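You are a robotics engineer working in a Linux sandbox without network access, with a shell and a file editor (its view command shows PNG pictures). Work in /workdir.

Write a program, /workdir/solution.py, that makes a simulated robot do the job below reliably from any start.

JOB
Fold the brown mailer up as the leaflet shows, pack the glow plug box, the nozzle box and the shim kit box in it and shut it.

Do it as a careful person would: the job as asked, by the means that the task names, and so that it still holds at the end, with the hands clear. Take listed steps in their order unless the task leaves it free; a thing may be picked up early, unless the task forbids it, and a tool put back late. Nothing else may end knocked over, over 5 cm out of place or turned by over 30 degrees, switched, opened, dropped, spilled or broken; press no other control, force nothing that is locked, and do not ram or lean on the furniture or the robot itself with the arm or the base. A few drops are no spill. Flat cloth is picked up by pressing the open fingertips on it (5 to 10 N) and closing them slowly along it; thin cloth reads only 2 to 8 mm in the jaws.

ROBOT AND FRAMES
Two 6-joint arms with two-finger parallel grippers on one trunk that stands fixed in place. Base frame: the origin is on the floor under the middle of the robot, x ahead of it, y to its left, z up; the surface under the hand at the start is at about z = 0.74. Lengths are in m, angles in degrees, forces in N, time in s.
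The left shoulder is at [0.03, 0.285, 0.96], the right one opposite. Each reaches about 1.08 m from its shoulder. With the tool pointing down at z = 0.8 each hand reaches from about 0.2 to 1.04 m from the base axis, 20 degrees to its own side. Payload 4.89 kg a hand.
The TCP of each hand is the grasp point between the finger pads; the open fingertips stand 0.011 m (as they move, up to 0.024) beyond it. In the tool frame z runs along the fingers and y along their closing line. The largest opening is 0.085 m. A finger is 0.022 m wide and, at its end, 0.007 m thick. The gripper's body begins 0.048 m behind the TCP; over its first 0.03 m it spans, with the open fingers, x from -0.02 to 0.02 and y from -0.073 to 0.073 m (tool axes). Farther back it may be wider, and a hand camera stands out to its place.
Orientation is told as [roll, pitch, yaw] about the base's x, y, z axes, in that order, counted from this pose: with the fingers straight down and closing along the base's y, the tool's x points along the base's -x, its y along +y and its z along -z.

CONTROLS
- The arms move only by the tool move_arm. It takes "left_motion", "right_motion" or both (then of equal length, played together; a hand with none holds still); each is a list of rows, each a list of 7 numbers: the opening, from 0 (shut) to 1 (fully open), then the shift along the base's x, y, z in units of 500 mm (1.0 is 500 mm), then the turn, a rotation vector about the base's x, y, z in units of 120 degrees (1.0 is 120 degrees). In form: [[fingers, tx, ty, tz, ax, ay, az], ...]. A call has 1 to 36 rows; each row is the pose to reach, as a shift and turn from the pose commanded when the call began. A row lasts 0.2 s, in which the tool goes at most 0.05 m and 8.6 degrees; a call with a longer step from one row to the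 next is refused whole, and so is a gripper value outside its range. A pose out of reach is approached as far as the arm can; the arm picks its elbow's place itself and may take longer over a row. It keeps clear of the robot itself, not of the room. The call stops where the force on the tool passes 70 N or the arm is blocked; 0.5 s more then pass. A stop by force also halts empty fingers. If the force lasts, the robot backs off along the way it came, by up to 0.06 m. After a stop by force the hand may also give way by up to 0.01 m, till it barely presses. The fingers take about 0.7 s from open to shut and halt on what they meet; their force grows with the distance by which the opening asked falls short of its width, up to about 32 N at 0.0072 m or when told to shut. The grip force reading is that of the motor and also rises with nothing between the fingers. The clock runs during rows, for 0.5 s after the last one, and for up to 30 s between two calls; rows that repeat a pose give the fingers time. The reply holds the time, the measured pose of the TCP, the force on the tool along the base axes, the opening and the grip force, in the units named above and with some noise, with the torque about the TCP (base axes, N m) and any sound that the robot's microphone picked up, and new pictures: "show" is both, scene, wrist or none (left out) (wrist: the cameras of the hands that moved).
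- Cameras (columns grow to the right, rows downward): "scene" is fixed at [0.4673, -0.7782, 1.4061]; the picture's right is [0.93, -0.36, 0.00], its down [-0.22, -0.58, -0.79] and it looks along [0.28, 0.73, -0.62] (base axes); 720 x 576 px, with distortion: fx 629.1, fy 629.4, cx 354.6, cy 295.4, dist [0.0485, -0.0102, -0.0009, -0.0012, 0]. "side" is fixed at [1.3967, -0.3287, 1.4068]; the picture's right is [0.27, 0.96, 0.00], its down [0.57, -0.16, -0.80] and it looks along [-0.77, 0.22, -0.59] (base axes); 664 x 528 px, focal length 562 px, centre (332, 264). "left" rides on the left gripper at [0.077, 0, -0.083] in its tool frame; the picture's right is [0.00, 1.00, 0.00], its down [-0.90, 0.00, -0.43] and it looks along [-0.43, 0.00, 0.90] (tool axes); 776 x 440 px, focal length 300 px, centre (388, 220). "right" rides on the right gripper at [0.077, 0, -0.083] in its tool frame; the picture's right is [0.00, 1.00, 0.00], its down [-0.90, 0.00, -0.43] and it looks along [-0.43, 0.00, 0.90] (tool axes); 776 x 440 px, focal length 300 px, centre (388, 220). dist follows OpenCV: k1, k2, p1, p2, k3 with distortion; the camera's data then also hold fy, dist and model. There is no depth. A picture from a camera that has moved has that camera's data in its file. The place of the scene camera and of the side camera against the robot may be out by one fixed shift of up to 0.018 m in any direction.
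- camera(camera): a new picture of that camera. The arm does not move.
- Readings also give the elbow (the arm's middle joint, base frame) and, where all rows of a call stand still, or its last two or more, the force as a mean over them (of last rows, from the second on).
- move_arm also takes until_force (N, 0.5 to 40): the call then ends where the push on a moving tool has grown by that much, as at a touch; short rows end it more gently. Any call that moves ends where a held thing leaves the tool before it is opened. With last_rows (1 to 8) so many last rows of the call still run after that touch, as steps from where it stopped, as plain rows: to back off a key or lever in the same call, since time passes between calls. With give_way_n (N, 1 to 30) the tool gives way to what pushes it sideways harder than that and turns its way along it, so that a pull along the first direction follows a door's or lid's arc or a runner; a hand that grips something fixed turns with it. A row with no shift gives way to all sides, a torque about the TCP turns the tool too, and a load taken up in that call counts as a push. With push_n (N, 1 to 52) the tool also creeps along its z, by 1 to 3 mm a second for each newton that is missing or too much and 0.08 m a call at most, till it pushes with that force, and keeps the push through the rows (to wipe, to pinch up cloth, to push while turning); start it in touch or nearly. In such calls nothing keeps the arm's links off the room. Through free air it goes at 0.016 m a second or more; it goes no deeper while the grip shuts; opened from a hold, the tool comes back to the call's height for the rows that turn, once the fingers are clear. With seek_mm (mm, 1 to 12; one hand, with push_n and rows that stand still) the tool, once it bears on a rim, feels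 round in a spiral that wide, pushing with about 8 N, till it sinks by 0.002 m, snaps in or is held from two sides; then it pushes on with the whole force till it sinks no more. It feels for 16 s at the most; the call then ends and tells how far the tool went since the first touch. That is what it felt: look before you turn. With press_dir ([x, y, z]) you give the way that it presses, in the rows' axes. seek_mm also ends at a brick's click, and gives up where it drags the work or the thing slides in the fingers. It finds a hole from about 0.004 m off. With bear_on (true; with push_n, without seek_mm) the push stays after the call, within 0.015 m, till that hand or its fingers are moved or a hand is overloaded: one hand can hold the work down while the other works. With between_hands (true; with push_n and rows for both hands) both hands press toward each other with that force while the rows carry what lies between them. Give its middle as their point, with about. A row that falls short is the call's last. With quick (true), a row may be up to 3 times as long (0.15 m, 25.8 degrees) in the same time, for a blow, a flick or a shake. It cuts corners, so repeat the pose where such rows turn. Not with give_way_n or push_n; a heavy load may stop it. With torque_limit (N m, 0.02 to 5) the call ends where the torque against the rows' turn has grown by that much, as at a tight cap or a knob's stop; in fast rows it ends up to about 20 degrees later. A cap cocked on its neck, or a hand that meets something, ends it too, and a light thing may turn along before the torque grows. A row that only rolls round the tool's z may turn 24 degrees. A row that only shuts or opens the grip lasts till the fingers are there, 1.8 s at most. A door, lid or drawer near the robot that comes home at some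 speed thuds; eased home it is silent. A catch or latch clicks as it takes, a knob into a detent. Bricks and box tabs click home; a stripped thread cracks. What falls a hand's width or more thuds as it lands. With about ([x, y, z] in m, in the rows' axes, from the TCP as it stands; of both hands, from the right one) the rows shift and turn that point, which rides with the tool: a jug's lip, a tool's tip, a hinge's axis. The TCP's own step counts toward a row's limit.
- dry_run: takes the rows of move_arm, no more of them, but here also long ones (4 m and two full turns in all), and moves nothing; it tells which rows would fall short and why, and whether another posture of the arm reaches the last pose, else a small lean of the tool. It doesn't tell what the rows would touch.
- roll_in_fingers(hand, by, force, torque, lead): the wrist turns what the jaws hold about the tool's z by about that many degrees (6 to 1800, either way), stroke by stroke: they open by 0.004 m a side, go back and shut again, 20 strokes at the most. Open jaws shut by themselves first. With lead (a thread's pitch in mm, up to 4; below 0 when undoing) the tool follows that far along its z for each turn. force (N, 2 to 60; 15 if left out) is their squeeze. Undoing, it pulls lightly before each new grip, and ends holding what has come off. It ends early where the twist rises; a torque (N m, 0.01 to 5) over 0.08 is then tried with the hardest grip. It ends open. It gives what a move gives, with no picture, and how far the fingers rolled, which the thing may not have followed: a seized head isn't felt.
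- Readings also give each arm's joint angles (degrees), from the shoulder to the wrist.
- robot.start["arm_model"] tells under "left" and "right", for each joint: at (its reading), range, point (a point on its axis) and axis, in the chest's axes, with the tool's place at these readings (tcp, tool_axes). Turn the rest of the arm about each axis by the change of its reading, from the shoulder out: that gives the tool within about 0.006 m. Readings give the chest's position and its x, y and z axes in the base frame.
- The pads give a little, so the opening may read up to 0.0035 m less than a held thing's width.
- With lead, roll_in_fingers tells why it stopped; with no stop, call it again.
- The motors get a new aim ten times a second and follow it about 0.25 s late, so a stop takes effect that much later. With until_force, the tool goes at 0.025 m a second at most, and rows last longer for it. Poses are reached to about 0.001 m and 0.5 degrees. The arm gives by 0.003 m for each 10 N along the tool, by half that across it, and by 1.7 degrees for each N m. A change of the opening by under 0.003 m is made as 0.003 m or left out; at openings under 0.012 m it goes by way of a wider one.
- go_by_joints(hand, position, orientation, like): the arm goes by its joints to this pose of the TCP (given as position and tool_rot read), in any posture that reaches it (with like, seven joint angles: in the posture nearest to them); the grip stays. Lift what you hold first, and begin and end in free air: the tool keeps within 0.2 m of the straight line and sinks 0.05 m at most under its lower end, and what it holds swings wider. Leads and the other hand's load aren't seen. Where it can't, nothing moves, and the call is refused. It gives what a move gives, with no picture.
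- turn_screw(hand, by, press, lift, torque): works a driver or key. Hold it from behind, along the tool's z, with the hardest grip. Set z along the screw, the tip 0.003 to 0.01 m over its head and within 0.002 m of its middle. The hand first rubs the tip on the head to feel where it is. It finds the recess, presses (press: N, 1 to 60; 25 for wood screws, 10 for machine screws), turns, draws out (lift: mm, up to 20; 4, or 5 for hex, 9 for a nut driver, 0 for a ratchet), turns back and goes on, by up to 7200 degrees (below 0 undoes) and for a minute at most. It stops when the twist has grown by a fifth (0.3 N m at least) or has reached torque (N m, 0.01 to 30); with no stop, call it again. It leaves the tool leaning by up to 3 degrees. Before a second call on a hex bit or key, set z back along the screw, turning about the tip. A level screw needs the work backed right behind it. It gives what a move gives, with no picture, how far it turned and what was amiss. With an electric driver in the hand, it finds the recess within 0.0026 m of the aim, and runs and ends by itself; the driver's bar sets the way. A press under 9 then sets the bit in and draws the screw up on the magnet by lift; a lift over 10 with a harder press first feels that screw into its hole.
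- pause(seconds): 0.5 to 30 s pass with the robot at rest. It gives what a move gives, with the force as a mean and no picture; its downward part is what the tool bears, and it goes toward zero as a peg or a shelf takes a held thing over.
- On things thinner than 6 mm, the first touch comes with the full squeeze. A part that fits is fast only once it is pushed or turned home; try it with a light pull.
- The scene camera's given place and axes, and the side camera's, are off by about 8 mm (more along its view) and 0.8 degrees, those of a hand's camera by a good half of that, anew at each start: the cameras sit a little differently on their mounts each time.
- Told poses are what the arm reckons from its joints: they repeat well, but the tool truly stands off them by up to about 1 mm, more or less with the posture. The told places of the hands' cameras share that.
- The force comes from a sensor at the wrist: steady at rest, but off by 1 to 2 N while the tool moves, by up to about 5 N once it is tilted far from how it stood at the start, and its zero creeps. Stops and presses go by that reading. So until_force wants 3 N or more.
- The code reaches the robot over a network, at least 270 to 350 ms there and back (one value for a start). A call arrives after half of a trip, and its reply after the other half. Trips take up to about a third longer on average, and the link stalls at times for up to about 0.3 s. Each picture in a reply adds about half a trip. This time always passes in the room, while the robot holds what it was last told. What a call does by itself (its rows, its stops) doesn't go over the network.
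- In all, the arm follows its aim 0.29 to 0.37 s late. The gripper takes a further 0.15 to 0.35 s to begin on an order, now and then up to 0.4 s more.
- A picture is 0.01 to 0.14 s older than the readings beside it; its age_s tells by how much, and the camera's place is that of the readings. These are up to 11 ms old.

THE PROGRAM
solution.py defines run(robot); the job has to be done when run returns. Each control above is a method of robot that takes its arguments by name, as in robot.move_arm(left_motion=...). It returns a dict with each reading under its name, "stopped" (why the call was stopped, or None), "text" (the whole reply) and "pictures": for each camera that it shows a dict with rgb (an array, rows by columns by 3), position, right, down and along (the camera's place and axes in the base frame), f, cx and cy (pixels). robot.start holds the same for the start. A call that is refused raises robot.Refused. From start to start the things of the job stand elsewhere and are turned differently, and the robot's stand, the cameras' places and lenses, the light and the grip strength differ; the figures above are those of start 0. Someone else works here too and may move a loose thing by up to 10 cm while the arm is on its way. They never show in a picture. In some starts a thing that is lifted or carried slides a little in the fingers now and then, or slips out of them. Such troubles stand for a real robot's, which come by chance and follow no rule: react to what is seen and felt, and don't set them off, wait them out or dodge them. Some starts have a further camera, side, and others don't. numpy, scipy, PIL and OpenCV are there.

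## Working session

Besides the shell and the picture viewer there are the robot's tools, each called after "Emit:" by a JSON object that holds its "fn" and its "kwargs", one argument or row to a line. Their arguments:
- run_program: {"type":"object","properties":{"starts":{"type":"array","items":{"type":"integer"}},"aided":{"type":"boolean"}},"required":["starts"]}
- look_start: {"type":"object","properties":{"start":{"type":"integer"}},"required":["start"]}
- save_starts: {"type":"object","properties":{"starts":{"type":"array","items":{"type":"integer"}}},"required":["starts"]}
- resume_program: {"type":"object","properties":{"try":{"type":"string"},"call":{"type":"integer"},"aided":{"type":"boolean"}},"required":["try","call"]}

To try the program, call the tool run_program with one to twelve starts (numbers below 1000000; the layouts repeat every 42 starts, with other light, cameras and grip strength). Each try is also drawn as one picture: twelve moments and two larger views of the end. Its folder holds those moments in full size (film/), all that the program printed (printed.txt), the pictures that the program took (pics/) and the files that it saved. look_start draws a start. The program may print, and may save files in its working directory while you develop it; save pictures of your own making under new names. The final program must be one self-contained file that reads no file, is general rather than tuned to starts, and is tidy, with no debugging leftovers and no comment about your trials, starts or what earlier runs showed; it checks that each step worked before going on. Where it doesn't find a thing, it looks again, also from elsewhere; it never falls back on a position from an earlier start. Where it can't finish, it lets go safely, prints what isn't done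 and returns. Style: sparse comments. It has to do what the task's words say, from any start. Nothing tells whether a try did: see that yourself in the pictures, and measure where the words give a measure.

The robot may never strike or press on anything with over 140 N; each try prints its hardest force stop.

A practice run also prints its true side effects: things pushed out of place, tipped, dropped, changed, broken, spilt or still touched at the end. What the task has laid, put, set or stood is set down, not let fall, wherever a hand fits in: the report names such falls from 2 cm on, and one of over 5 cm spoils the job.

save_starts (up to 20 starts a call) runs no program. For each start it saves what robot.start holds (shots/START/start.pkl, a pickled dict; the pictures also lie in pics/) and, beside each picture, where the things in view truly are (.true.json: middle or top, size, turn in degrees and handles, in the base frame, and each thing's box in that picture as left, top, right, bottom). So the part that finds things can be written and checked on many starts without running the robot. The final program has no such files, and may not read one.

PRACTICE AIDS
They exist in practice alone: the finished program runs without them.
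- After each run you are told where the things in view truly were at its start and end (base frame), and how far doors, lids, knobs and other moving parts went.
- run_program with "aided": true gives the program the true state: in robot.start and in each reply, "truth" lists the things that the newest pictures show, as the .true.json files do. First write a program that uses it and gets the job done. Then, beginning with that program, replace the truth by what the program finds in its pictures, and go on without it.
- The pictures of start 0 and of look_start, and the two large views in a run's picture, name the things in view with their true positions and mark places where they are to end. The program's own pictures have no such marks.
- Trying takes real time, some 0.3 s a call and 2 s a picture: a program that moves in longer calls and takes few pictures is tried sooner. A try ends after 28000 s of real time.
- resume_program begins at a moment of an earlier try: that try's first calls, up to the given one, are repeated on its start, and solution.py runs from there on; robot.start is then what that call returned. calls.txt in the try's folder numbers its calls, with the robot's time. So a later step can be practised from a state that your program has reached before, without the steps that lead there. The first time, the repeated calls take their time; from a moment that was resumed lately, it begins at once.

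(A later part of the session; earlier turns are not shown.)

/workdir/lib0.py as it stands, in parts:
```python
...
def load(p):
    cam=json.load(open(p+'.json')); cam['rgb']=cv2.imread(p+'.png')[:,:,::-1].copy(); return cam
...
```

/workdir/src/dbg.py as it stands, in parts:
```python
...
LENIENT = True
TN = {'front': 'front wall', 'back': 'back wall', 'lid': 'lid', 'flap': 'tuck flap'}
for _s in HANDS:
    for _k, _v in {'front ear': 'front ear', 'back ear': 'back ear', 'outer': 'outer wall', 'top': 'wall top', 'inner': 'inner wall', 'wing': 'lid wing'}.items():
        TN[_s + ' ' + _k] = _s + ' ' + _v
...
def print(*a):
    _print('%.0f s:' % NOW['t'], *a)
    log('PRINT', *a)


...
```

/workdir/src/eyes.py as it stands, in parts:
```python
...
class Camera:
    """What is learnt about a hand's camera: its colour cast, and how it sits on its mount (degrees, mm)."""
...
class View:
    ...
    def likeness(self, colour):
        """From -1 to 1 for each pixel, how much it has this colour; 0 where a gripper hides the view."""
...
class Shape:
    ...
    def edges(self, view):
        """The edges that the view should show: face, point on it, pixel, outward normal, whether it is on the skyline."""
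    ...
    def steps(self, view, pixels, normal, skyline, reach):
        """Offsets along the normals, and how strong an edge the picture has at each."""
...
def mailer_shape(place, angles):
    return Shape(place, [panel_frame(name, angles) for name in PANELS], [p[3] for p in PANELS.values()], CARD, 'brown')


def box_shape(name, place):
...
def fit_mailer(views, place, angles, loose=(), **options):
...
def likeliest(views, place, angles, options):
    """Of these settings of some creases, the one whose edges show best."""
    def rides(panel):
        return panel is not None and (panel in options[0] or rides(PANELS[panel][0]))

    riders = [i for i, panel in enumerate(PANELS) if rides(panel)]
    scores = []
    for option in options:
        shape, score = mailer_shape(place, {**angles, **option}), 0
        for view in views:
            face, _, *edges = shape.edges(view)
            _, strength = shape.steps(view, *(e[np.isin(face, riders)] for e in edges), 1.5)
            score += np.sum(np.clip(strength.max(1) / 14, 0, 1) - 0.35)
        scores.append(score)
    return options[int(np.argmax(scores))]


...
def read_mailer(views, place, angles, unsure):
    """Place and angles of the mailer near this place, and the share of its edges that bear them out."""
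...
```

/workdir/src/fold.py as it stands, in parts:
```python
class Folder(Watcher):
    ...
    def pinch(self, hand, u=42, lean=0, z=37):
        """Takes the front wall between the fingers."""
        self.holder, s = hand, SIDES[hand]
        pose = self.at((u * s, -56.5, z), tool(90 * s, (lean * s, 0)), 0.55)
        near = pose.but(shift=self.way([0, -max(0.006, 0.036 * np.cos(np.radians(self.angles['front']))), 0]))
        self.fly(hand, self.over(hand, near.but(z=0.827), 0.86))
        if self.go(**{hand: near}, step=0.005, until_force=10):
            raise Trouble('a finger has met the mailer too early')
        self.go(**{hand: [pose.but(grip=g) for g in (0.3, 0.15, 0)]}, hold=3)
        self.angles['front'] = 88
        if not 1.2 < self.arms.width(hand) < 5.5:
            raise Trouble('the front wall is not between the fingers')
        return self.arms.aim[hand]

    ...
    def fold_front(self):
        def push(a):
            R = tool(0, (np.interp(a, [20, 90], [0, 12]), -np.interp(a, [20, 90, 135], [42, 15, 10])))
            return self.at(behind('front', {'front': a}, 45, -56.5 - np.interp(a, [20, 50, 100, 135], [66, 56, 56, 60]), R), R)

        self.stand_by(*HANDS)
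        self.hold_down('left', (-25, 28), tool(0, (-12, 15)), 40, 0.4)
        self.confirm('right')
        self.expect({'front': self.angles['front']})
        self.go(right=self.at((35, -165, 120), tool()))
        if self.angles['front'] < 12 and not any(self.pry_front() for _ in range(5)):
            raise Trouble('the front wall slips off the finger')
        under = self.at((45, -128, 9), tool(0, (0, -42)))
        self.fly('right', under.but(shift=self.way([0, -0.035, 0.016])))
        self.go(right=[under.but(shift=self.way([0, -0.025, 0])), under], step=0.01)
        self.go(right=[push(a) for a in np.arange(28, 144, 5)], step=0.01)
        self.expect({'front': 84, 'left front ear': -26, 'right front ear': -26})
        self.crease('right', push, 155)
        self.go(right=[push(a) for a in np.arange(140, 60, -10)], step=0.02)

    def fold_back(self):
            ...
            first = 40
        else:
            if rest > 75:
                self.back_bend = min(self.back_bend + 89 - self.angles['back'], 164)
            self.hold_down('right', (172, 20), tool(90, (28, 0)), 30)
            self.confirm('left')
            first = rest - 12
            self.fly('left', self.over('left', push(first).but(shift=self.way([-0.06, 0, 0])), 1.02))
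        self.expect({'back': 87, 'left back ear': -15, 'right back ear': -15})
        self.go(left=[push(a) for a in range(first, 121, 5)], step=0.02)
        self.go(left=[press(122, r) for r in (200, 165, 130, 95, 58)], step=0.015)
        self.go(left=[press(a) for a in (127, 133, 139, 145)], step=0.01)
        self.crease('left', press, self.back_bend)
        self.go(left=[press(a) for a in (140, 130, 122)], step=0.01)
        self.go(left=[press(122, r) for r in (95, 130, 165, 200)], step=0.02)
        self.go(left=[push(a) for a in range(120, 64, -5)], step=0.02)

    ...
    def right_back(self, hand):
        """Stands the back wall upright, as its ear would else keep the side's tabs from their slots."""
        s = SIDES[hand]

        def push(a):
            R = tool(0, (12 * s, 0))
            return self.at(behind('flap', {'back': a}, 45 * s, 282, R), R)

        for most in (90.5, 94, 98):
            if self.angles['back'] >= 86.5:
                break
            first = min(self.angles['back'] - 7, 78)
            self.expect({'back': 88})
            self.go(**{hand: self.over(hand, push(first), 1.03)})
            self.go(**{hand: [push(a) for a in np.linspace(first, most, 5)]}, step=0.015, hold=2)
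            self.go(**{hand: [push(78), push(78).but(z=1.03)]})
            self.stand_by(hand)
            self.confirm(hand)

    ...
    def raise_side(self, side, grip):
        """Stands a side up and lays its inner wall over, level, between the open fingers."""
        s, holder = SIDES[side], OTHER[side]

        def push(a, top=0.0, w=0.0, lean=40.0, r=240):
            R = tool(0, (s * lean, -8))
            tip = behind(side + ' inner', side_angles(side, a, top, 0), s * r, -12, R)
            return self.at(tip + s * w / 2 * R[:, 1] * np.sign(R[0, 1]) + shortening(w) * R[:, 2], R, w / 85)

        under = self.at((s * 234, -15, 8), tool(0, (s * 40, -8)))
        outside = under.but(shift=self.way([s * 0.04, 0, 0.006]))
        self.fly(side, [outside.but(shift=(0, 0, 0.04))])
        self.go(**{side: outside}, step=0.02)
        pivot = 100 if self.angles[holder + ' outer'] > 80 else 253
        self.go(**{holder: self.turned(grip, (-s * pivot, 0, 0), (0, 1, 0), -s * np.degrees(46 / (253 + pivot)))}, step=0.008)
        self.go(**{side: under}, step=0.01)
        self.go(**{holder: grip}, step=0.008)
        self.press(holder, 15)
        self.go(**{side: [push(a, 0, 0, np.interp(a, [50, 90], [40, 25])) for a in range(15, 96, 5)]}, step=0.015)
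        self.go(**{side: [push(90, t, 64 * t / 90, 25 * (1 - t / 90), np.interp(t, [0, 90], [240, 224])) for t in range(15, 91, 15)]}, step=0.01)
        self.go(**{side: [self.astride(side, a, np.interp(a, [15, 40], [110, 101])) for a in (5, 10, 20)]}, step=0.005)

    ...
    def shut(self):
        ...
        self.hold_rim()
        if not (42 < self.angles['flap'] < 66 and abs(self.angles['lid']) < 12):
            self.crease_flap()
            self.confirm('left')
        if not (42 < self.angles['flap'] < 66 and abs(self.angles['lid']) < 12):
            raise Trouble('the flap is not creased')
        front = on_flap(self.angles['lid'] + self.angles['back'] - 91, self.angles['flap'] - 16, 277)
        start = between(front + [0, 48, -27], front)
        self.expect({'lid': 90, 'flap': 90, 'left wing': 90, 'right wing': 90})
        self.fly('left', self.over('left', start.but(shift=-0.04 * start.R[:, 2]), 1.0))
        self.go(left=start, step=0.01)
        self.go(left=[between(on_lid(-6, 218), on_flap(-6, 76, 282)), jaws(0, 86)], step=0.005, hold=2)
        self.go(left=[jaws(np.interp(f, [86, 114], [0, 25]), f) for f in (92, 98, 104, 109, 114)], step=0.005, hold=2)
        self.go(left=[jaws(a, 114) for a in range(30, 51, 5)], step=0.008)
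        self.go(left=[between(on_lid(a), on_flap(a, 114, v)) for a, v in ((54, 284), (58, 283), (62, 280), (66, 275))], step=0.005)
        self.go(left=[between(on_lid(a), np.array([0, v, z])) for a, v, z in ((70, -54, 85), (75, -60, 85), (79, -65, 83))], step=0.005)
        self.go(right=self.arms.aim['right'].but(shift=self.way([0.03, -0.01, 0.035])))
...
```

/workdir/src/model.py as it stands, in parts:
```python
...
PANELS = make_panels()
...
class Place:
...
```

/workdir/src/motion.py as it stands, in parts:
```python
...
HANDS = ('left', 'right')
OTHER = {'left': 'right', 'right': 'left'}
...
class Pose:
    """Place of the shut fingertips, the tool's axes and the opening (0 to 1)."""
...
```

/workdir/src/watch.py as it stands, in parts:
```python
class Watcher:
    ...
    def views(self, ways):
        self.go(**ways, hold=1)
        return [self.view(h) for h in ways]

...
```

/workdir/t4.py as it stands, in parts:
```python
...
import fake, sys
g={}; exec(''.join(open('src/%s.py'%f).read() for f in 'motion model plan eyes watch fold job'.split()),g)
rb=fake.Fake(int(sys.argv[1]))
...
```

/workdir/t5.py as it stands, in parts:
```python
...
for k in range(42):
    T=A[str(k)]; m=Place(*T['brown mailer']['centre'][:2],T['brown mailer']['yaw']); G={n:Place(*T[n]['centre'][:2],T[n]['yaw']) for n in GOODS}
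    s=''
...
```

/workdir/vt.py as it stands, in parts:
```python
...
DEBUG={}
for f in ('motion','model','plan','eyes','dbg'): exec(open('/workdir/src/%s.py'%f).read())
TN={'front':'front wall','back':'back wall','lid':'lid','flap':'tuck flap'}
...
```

```bash
cd /workdir && cat data.py | head -60; ls runs/038_start13 | head; ls runs/038_start13/pics | head -5; ls runs/038_start13/pics | wc -l; cat runs/038_start13/pics/$(ls runs/038_start13/pics | grep json | tail -1); cat m.py
```

```text
import json, glob, os, numpy as np
from PIL import Image
def looks(run):
    d=glob.glob('/workdir/runs/%s'%run)[0]
    P=[]
    for f in sorted(glob.glob(d+'/pics/*_left.json')+glob.glob(d+'/pics/*_right.json')):
        j=json.load(open(f)); j['file']=f[:-5]+'.png'; P.append(j)
    out=[]; k={'left':-1,'right':-1}
    for l in open(d+'/looks.jsonl'):
        l=json.loads(l)
        for v in l['views']:
            c=[(i,p) for i,p in enumerate(P) if i>k[v['hand']] and v['hand'] in os.path.basename(p['file']) and np.linalg.norm(np.array(p['position'])-v['position'])<2e-4]
            k[v['hand']],v['pic']=c[0]
        out.append(l)
    return out
def picture(v):
    p=dict(v['pic']); p['rgb']=np.array(Image.open(p['file']).convert('RGB')); return p
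calls.txt
film
film.png
log.txt
moves.txt
pics
printed.txt
solution.py
views.jsonl
000_left.json
000_left.png
000_right.json
000_right.png
000_scene.json
200
{"position": [0.4925, -0.0804, 1.0716], "right": [-0.7909, 0.6118, -0.0122], "down": [0.3429, 0.4596, 0.8193], "along": [0.5068, 0.6437, -0.5733], "f": 300.1, "cx": 388.0, "cy": 220.0, "age_s": 0.042}import sys
from PIL import Image
# m.py run crop(x0,y0,x1,y1 or -) scale cols names...
run=sys.argv[1]; crop=None if sys.argv[2]=='-' else tuple(map(int,sys.argv[2].split(','))); sc=float(sys.argv[3]); cols=int(sys.argv[4])
import glob
d=glob.glob('runs/%s*'%run)[0]
ims=[]
for n in sys.argv[5:]:
    im=Image.open('%s/pics/%s.png'%(d,n))
    if crop: im=im.crop(crop)
    ims.append(im.resize((int(im.width*sc),int(im.height*sc)),Image.LANCZOS))
w=max(i.width for i in ims);h=max(i.height for i in ims)
o=Image.new('RGB',(w*cols,h*((len(ims)+cols-1)//cols)))
for k,i in enumerate(ims): o.paste(i,(k%cols*w,k//cols*h))
o.save('pics/a.png')
```

```bash
cd /workdir && cat > vh.py <<'E'
"""offline harness: rebuild views from views.jsonl"""
import json, glob, os, numpy as np, cv2
from PIL import Image
src=''.join(open('/workdir/src/%s.py'%n).read() for n in 'motion model plan eyes watch fold job'.split())
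exec(compile(src,'sol','exec'),globals())
np.set_printoptions(precision=1,suppress=True,linewidth=200)
TN = {'front': 'front wall', 'back': 'back wall', 'lid': 'lid', 'flap': 'tuck flap'}
for _s in HANDS:
    for _k, _v in {'front ear': 'front ear', 'back ear': 'back ear', 'outer': 'outer wall', 'top': 'wall top', 'inner': 'inner wall', 'wing': 'lid wing'}.items():
        TN[_s + ' ' + _k] = _s + ' ' + _v
def records(run):
    d=glob.glob('/workdir/runs/%s'%run)[0]
    P=[]
    for f in sorted(glob.glob(d+'/pics/*_left.json')+glob.glob(d+'/pics/*_right.json')):
        j=json.load(open(f)); j['file']=f[:-5]+'.png'; P.append(j)
    out={}; k={'left':-1,'right':-1}
    for l in open(d+'/views.jsonl'):
        v=json.loads(l)
        c=[(i,p) for i,p in enumerate(P) if i>k[v['hand']] and v['hand'] in os.path.basename(p['file']) and np.linalg.norm(np.array(p['position'])-v['position'])<2e-4]
        if not c: continue
        k[v['hand']],v['pic']=c[0]
        out[v['n']]=v
    return out
def view(r):
    p=dict(r['pic']); p['rgb']=np.array(Image.open(p['file']).convert('RGB'))
    c=Camera(); c.cast=np.array(r['cast']); c.mount=np.array(r['mount'])
    h={k:Pose(*v) for k,v in r['hands'].items()}
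    v=View(p,c,h[r['hand']],h[OTHER[r['hand']]]); v.raw=p['rgb']; v.truth={t['name']:t for t in r['truth'] or []}
    return v
def tang(T): return {k: T['brown mailer ' + v]['now'] for k, v in TN.items() if 'brown mailer ' + v in T}
def draw(v,shape,img=None,col=(0,255,0),k=2):
    if img is None: img=cv2.resize(v.raw,None,fx=k,fy=k,interpolation=cv2.INTER_CUBIC)
    for p in shape.edges(v)[2]: cv2.circle(img,tuple(int(round(x)) for x in (p+0.5)*k-0.5),1,col,-1)
    return img
def save(imgs,cols=2,name='pics/a.png'):
    h=max(i.shape[0] for i in imgs); w=max(i.shape[1] for i in imgs)
    o=np.zeros((h*((len(imgs)+cols-1)//cols),w*cols,3),np.uint8)
    for k,i in enumerate(imgs): o[k//cols*h:k//cols*h+i.shape[0],k%cols*w:k%cols*w+i.shape[1]]=i
    Image.fromarray(o).save('/workdir/'+name)
E
cat > v7.py <<'E'
from vh import *
R=records('038_start13')
print(sorted(R)[-24:])
imgs=[]
for n in (519,520):
    r=R[n]; v=view(r)
    pl=Place(0.617,0.110,268.2)
    ang={**r['angles'],'lid':91}
    imgs.append(draw(v,mailer_shape(pl,ang))[150:750,400:1200])
    imgs.append(cv2.resize(v.raw,None,fx=2,fy=2,interpolation=cv2.INTER_CUBIC)[150:750,400:1200])
save(imgs)
E
python3 v7.py
```

```text
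[449, 450, 458, 470, 471, 478, 490, 491, 497, 503, 519, 520, 527, 533, 534, 541, 547, 548, 555, 561, 562, 569, 575, 576]
```

View /workdir/pics/a.png

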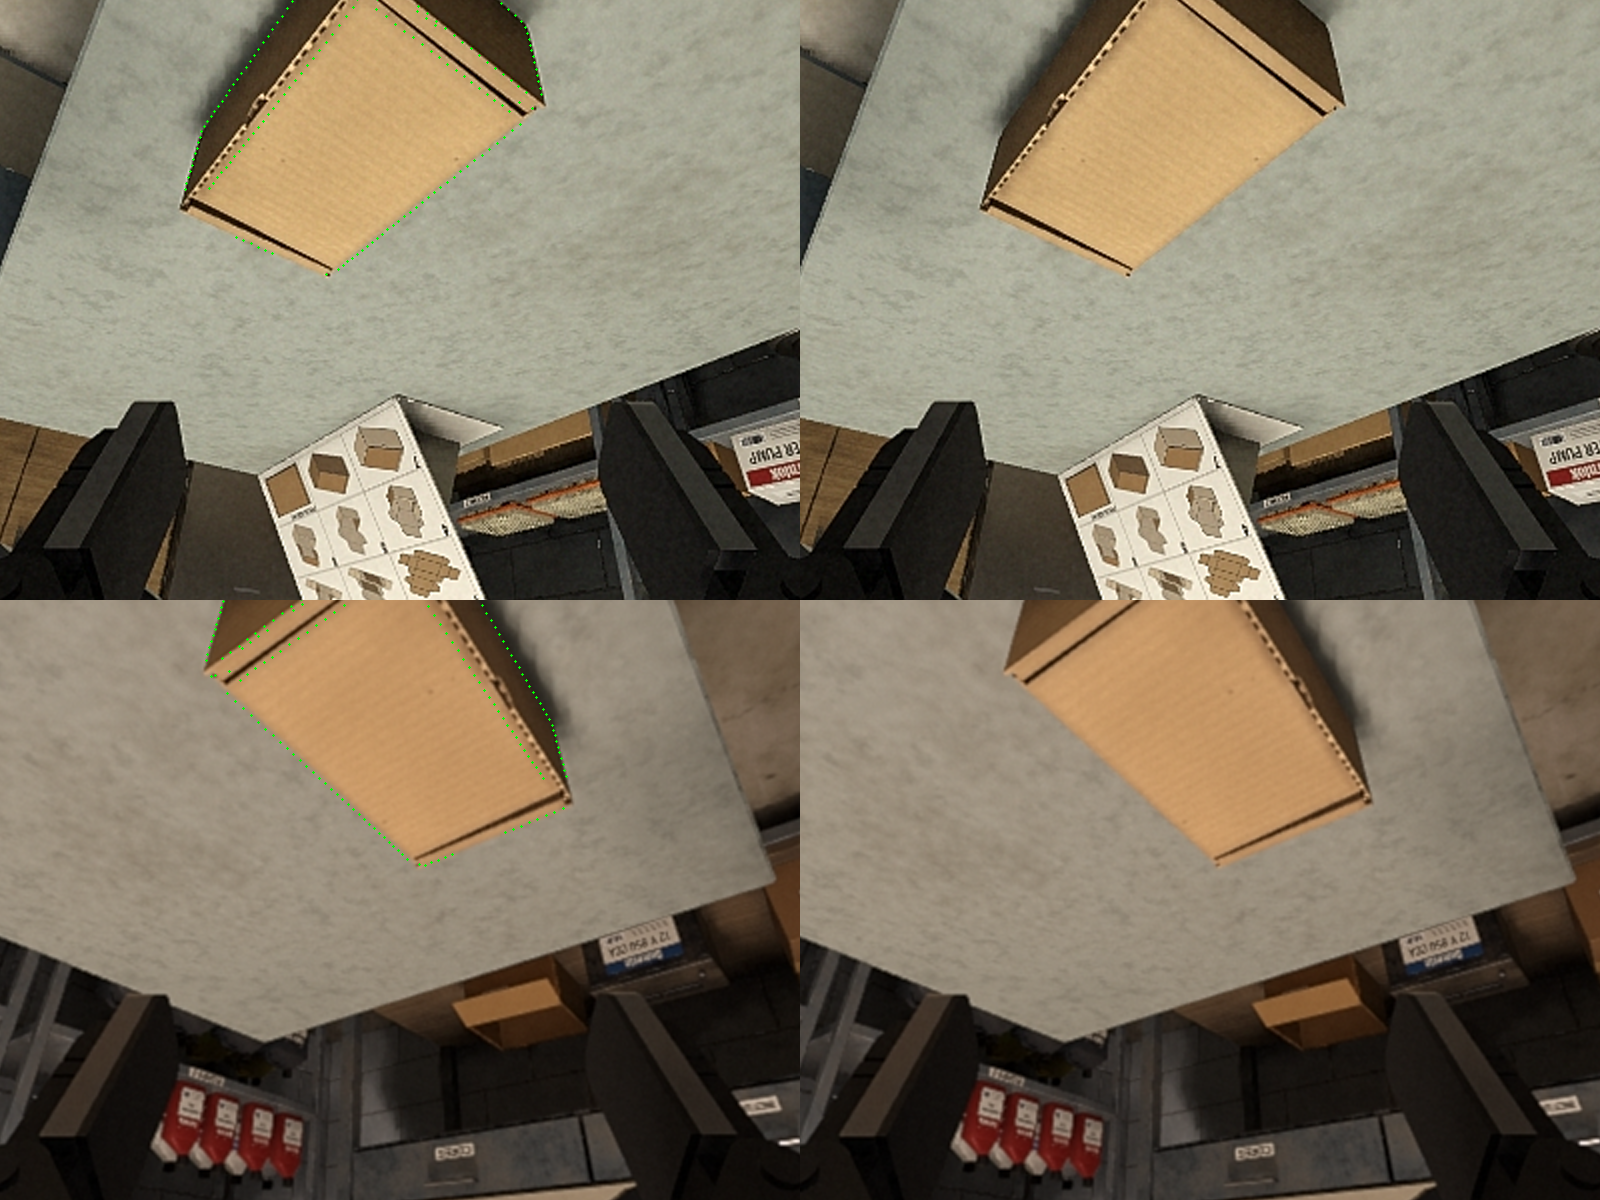

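```bash
cd /workdir && grep -h "lid=" runs/038_start7/log.txt runs/038_start34/log.txt | cut -c1-150; cat > v8.py <<'E'
from vh import *
def scores(views, place, angles, options, riders):
    out=[]
    for option in options:
        shape, score, n = mailer_shape(place, {**angles, **option}), 0, 0
        for view in views:
            face, _, *edges = shape.edges(view)
            _, strength = shape.steps(view, *(e[np.isin(face, riders)] for e in edges), 1.5)
            score += np.sum(np.clip(strength.max(1) / 14, 0, 1) - 0.35); n+=len(strength)
        out.append((round(float(score)),n))
    return out
names=list(PANELS)
for run in ('038_start7','038_start13','038_start34'):
    R=records(run)
    ns=[n for n in R if R[n]['tag'].endswith('close/look') and R[n]['angles']['lid']>70][:4]
    for n in ns[::2]:
        views=[view(R[n]),view(R[n+1])]
        r=R[n]; ang={**r['angles'],'lid':90}
        pl=fit_mailer(views,Place(*r['place']),ang,reaches=(10,6,3))[0]
        opts=[{'lid':a} for a in range(60,95,2)]
        print(run,n,[o['lid'] for o in opts])
        print('  all',scores(views,pl,ang,opts,[names.index(k) for k in ('lid','flap','left wing','right wing')]))
        print('  lid',scores(views,pl,ang,opts,[names.index(k) for k in ('lid',)]))
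E
python3 v8.py
```

```text
1017 LOOK v417 shut/confirm/look (619,119,268.0) 0.57 err[ 1.4  0.5 -0. ] lid=-3.4/-4.4 flap=49.4/51.0
1017 LOOK v417 shut/confirm/look (619,119,268.0) 0.57 err[ 1.4  0.5 -0. ] lid=-3.4/-4.4 flap=49.4/51.0
1062 LOOK v433 close/look (619,120,267.8) 0.81 err[ 0.3  0.3 -0.1] lid=95.0/91.4 flap=90.0 Lw=90.0/90.3 Rw=90.0/90.6
 969 LOOK v388 shut/confirm/look (618,110,270.3) 0.64 err[2.4 0.4 0.3] lid=-3.6/-4.4 flap=50.2/51.6
1014 LOOK v405 close/look (616,110,270.3) 0.63 err[-0.2  0.5  0. ] lid=82.5/91.4 flap=90.9 Lw=90.0/89.7 Rw=90.0/92.6
1031 LOOK v413 hold_rim/confirm/look (617,108,270.2) 0.58 err[2.2 1.3 0.2] lid=81.6/91.3
1031 LOOK v413 hold_rim/confirm/look (617,108,270.2) 0.58 err[2.2 1.3 0.2] lid=81.6/91.3
1047 LOOK v419 close/look (614,105,270.3) 0.71 err[-0.   0.2 -0.2] lid=90.5/91.3 flap=90.0
1079 LOOK v433 close/look (612,101,270.3) 0.74 err[0.2 0.1 0. ] lid=91.6/91.3 flap=90.0
1112 LOOK v447 close/look (612,101,270.3) 0.70 err[ 0.  0. -0.] lid=91.7/91.2 flap=90.0
1145 LOOK v461 close/look (610,96,270.3) 0.67 err[ 0.6 -0.   0. ] lid=93.3/91.1 flap=90.0
038_start7 433 [60, 62, 64, 66, 68, 70, 72, 74, 76, 78, 80, 82, 84, 86, 88, 90, 92, 94]
  all [(6, 390), (9, 388), (12, 387), (13, 382), (19, 381), (19, 378), (23, 374), (30, 371), (37, 367), (40, 360), (47, 351), (51, 342), (40, 295), (39, 261), (44, 233), (50, 215), (66, 212), (73, 196)]
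  lid [(19, 186), (18, 185), (20, 184), (21, 184), (23, 184), (24, 185), (25, 186), (26, 185), (28, 185), (31, 183), (37, 180), (42, 174), (47, 165), (51, 154), (45, 131), (39, 114), (44, 113), (53, 106)]
038_start13 519 [60, 62, 64, 66, 68, 70, 72, 74, 76, 78, 80, 82, 84, 86, 88, 90, 92, 94]
  all [(6, 388), (11, 387), (11, 384), (12, 384), (16, 379), (18, 377), (23, 376), (29, 368), (35, 364), (42, 359), (46, 348), (54, 340), (63, 326), (46, 259), (46, 201), (51, 163), (63, 157), (68, 149)]
  lid [(18, 185), (19, 185), (20, 183), (20, 184), (21, 184), (23, 185), (25, 186), (25, 185), (28, 185), (32, 184), (36, 178), (43, 172), (51, 165), (54, 154), (44, 99), (40, 63), (40, 62), (42, 67)]
038_start34 405 [60, 62, 64, 66, 68, 70, 72, 74, 76, 78, 80, 82, 84, 86, 88, 90, 92, 94]
  all [(8, 387), (13, 389), (13, 386), (16, 382), (19, 378), (21, 375), (25, 374), (33, 366), (39, 362), (42, 355), (46, 347), (53, 339), (60, 326), (46, 258), (50, 210), (54, 164), (54, 145), (53, 139)]
  lid [(20, 185), (21, 184), (20, 183), (21, 183), (23, 184), (24, 185), (25, 186), (28, 184), (31, 184), (33, 182), (39, 178), (44, 173), (51, 164), (54, 154), (47, 108), (40, 65), (40, 62), (41, 63)]
```

```bash
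cd /workdir && cat > v9.py <<'E'
from vh import *
import sys, vh
from multiprocessing import Pool
def job(run):
    R=records(run); out=[]
    ns=sorted(R); done=set()
    for n in ns:
        r=R[n]
        if n in done or not r['tag'].endswith('look') or not r['unsure']: continue
        grp=[n]+([n+1] if n+1 in R and R[n+1]['tag']==r['tag'] and R[n+1]['hand']!=r['hand'] else [])
        done|=set(grp)
        views=[view(R[k]) for k in grp]
        T={}
        for v in views: T.update(v.truth)
        TA=tang(T)
        p,a,share=read_mailer(views,Place(*r['place']),r['angles'],r['unsure'])
        e={k:(round(a[k],1),TA[k]) for k in r['unsure'] if k in TA}
        bad={k:v for k,v in e.items() if abs(v[0]-v[1])>3.5}
        out.append((run,n,r['tag'],round(share,2),len(e),bad))
    return out
if __name__=='__main__':
    runs=[os.path.basename(p) for a in sys.argv[1:] for p in sorted(glob.glob('runs/'+a))]
    tot=0
    with Pool(2) as P:
        for out in P.imap(job,runs):
            for o in out:
                tot+=o[4]
                if o[5]: print(*o)
    print(tot)
E
time OMP_NUM_THREADS=1 python3 v9.py '038_*'
```

```text
038_start13 519 close/look 0.68 3 {'lid': (np.float64(83.4), 91.4)}
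038_start13 547 close/look 0.85 1 {'lid': (np.float64(94.8), 91.2)}
038_start34 405 close/look 0.63 3 {'lid': (np.float64(82.5), 91.4)}
038_start7 433 close/look 0.81 3 {'lid': (np.float64(95.0), 91.4)}
151
real	2m6.589s
user	3m59.403s
sys	0m0.480s
```

```bash
cd /workdir && python3 - <<'E'
s=open('src/eyes.py').read()
old=s[s.index("        shape, score = mailer_shape(place, {**angles, **option}), 0"):s.index("    return options[int(np.argmax(scores))]")]
new='''        shape, matches = mailer_shape(place, {**angles, **option}), []
        for view in views:
            face, _, *edges = shape.edges(view)
            _, strength = shape.steps(view, *(e[np.isin(face, riders)] for e in edges), 1.5)
            matches.extend(np.clip(strength.max(1) / 14, 0, 1) - 0.35)
        scores.append(sum(matches) / (len(matches) + 100))
'''
open('src/eyes.py','w').write(s.replace(old,new))
E
time OMP_NUM_THREADS=1 python3 v9.py '038_*'; grep -h "BOX" runs/038_*/log.txt | grep -E "MISS|None" | cut -c1-170
```

```text
038_start13 519 close/look 0.85 3 {'lid': (np.float64(95.3), 91.4)}
038_start13 547 close/look 0.85 1 {'lid': (np.float64(94.8), 91.2)}
038_start7 433 close/look 0.81 3 {'lid': (np.float64(95.0), 91.4)}
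151
1027 BOX v404 fill/pack/grasp shim None 0.41+0.66 true(681,-335,-1.0) z0.748 tilt 0 VISION MISS
   3 BOX v2 bring_home/survey nozz None 0.20+0.00 true(494,-295,7.0) z0.748 tilt 0 VISION MISS
  54 BOX v26 bring_home/park/grasp shim None 0.37+0.50 true(705,-195,-158.0) z0.748 tilt 0 VISION MISS
  57 BOX v28 bring_home/park/grasp shim None 0.25+0.26 true(705,-195,-158.0) z0.748 tilt 0 VISION MISS
 650 BOX v253 fill/pack/grasp shim None 0.58+0.50 true(710,-348,51.0) z0.748 tilt 0 VISION MISS
 748 BOX v300 fill/pack/grasp shim None 0.34+0.26 true(710,-273,4.0) z0.748 tilt 0
 760 BOX v305 fill/is_packed shim None 0.64+0.43 true(710,-273,4.0) z0.748 tilt 0
 782 BOX v318 fill/pack/grasp shim None 0.43+0.64 true(710,-273,4.0) z0.748 tilt 0 VISION MISS
real	2m6.103s
user	4m0.092s
sys	0m0.326s
```

```bash
cd /workdir; grep  "BOX" runs/038_*/log.txt | grep -E "MISS|None" | cut -c1-100; grep -E "BOX.*shim|PRINT" runs/038_start7/log.txt | cut -c1-170
```

```text
runs/038_start13/log.txt:1027 BOX v404 fill/pack/grasp shim None 0.41+0.66 true(681,-335,-1.0) z0.74
runs/038_start22/log.txt:   3 BOX v2 bring_home/survey nozz None 0.20+0.00 true(494,-295,7.0) z0.748
runs/038_start22/log.txt:  54 BOX v26 bring_home/park/grasp shim None 0.37+0.50 true(705,-195,-158.0
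runs/038_start22/log.txt:  57 BOX v28 bring_home/park/grasp shim None 0.25+0.26 true(705,-195,-158.0
runs/038_start34/log.txt: 650 BOX v253 fill/pack/grasp shim None 0.58+0.50 true(710,-348,51.0) z0.74
runs/038_start7/log.txt: 748 BOX v300 fill/pack/grasp shim None 0.34+0.26 true(710,-273,4.0) z0.748 
runs/038_start7/log.txt: 760 BOX v305 fill/is_packed shim None 0.64+0.43 true(710,-273,4.0) z0.748 t
runs/038_start7/log.txt: 782 BOX v318 fill/pack/grasp shim None 0.43+0.64 true(710,-273,4.0) z0.748 
   3 BOX v2 bring_home/survey shim (763,-319,3.4) 0.95+1.00 err[-2.4 -2.6  0.4]
 746 BOX v298 fill/pack/grasp shim (764,-316,3.2) 0.57+1.00 err[-0.6 -0.1  0.2]
 748 BOX v300 fill/pack/grasp shim None 0.34+0.26 true(710,-273,4.0) z0.748 tilt 0
 748 PRINT Trying again: the shim kit box has moved
 760 BOX v305 fill/is_packed shim None 0.64+0.43 true(710,-273,4.0) z0.748 tilt 0
 768 BOX v309 fill/pack/survey shim (709,-273,3.9) 1.00+1.00 err[-0.7  0.  -0.1]
 776 BOX v313 fill/pack/grasp shim (710,-273,4.0) 0.60+0.98 err[-0.1 -0.5 -0. ]
 779 BOX v316 fill/pack/grasp shim (710,-273,4.4) 0.47+0.91 err[-0.1 -0.4  0.4]
 782 BOX v318 fill/pack/grasp shim None 0.43+0.64 true(710,-273,4.0) z0.748 tilt 0 VISION MISS
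 818 BOX v334 fill/is_packed shim (623,120,-2.2) 0.95+1.00 err[-0.1 -0.1 -0.2]
1062 PRINT The mailer is folded, packed and shut.
```

```bash
cd /workdir && cat > v10.py <<'E'
from vh import *
imgs=[]
for run,n in (('038_start13',404),('038_start22',26),('038_start22',28),('038_start34',253),('038_start7',318)):
    r=records(run)[n]; v=view(r); t=v.truth['shim kit box']
    pl=Place(*t['centre'][:2],t['yaw'])
    imgs.append(draw(v,box_shape('shim kit box',pl),k=1))
    l=v.likeness('white'); imgs.append(np.dstack([np.uint8(127+127*l)]*3))
save(imgs,2)
E
python3 v10.py
```

```text
(no output)
```

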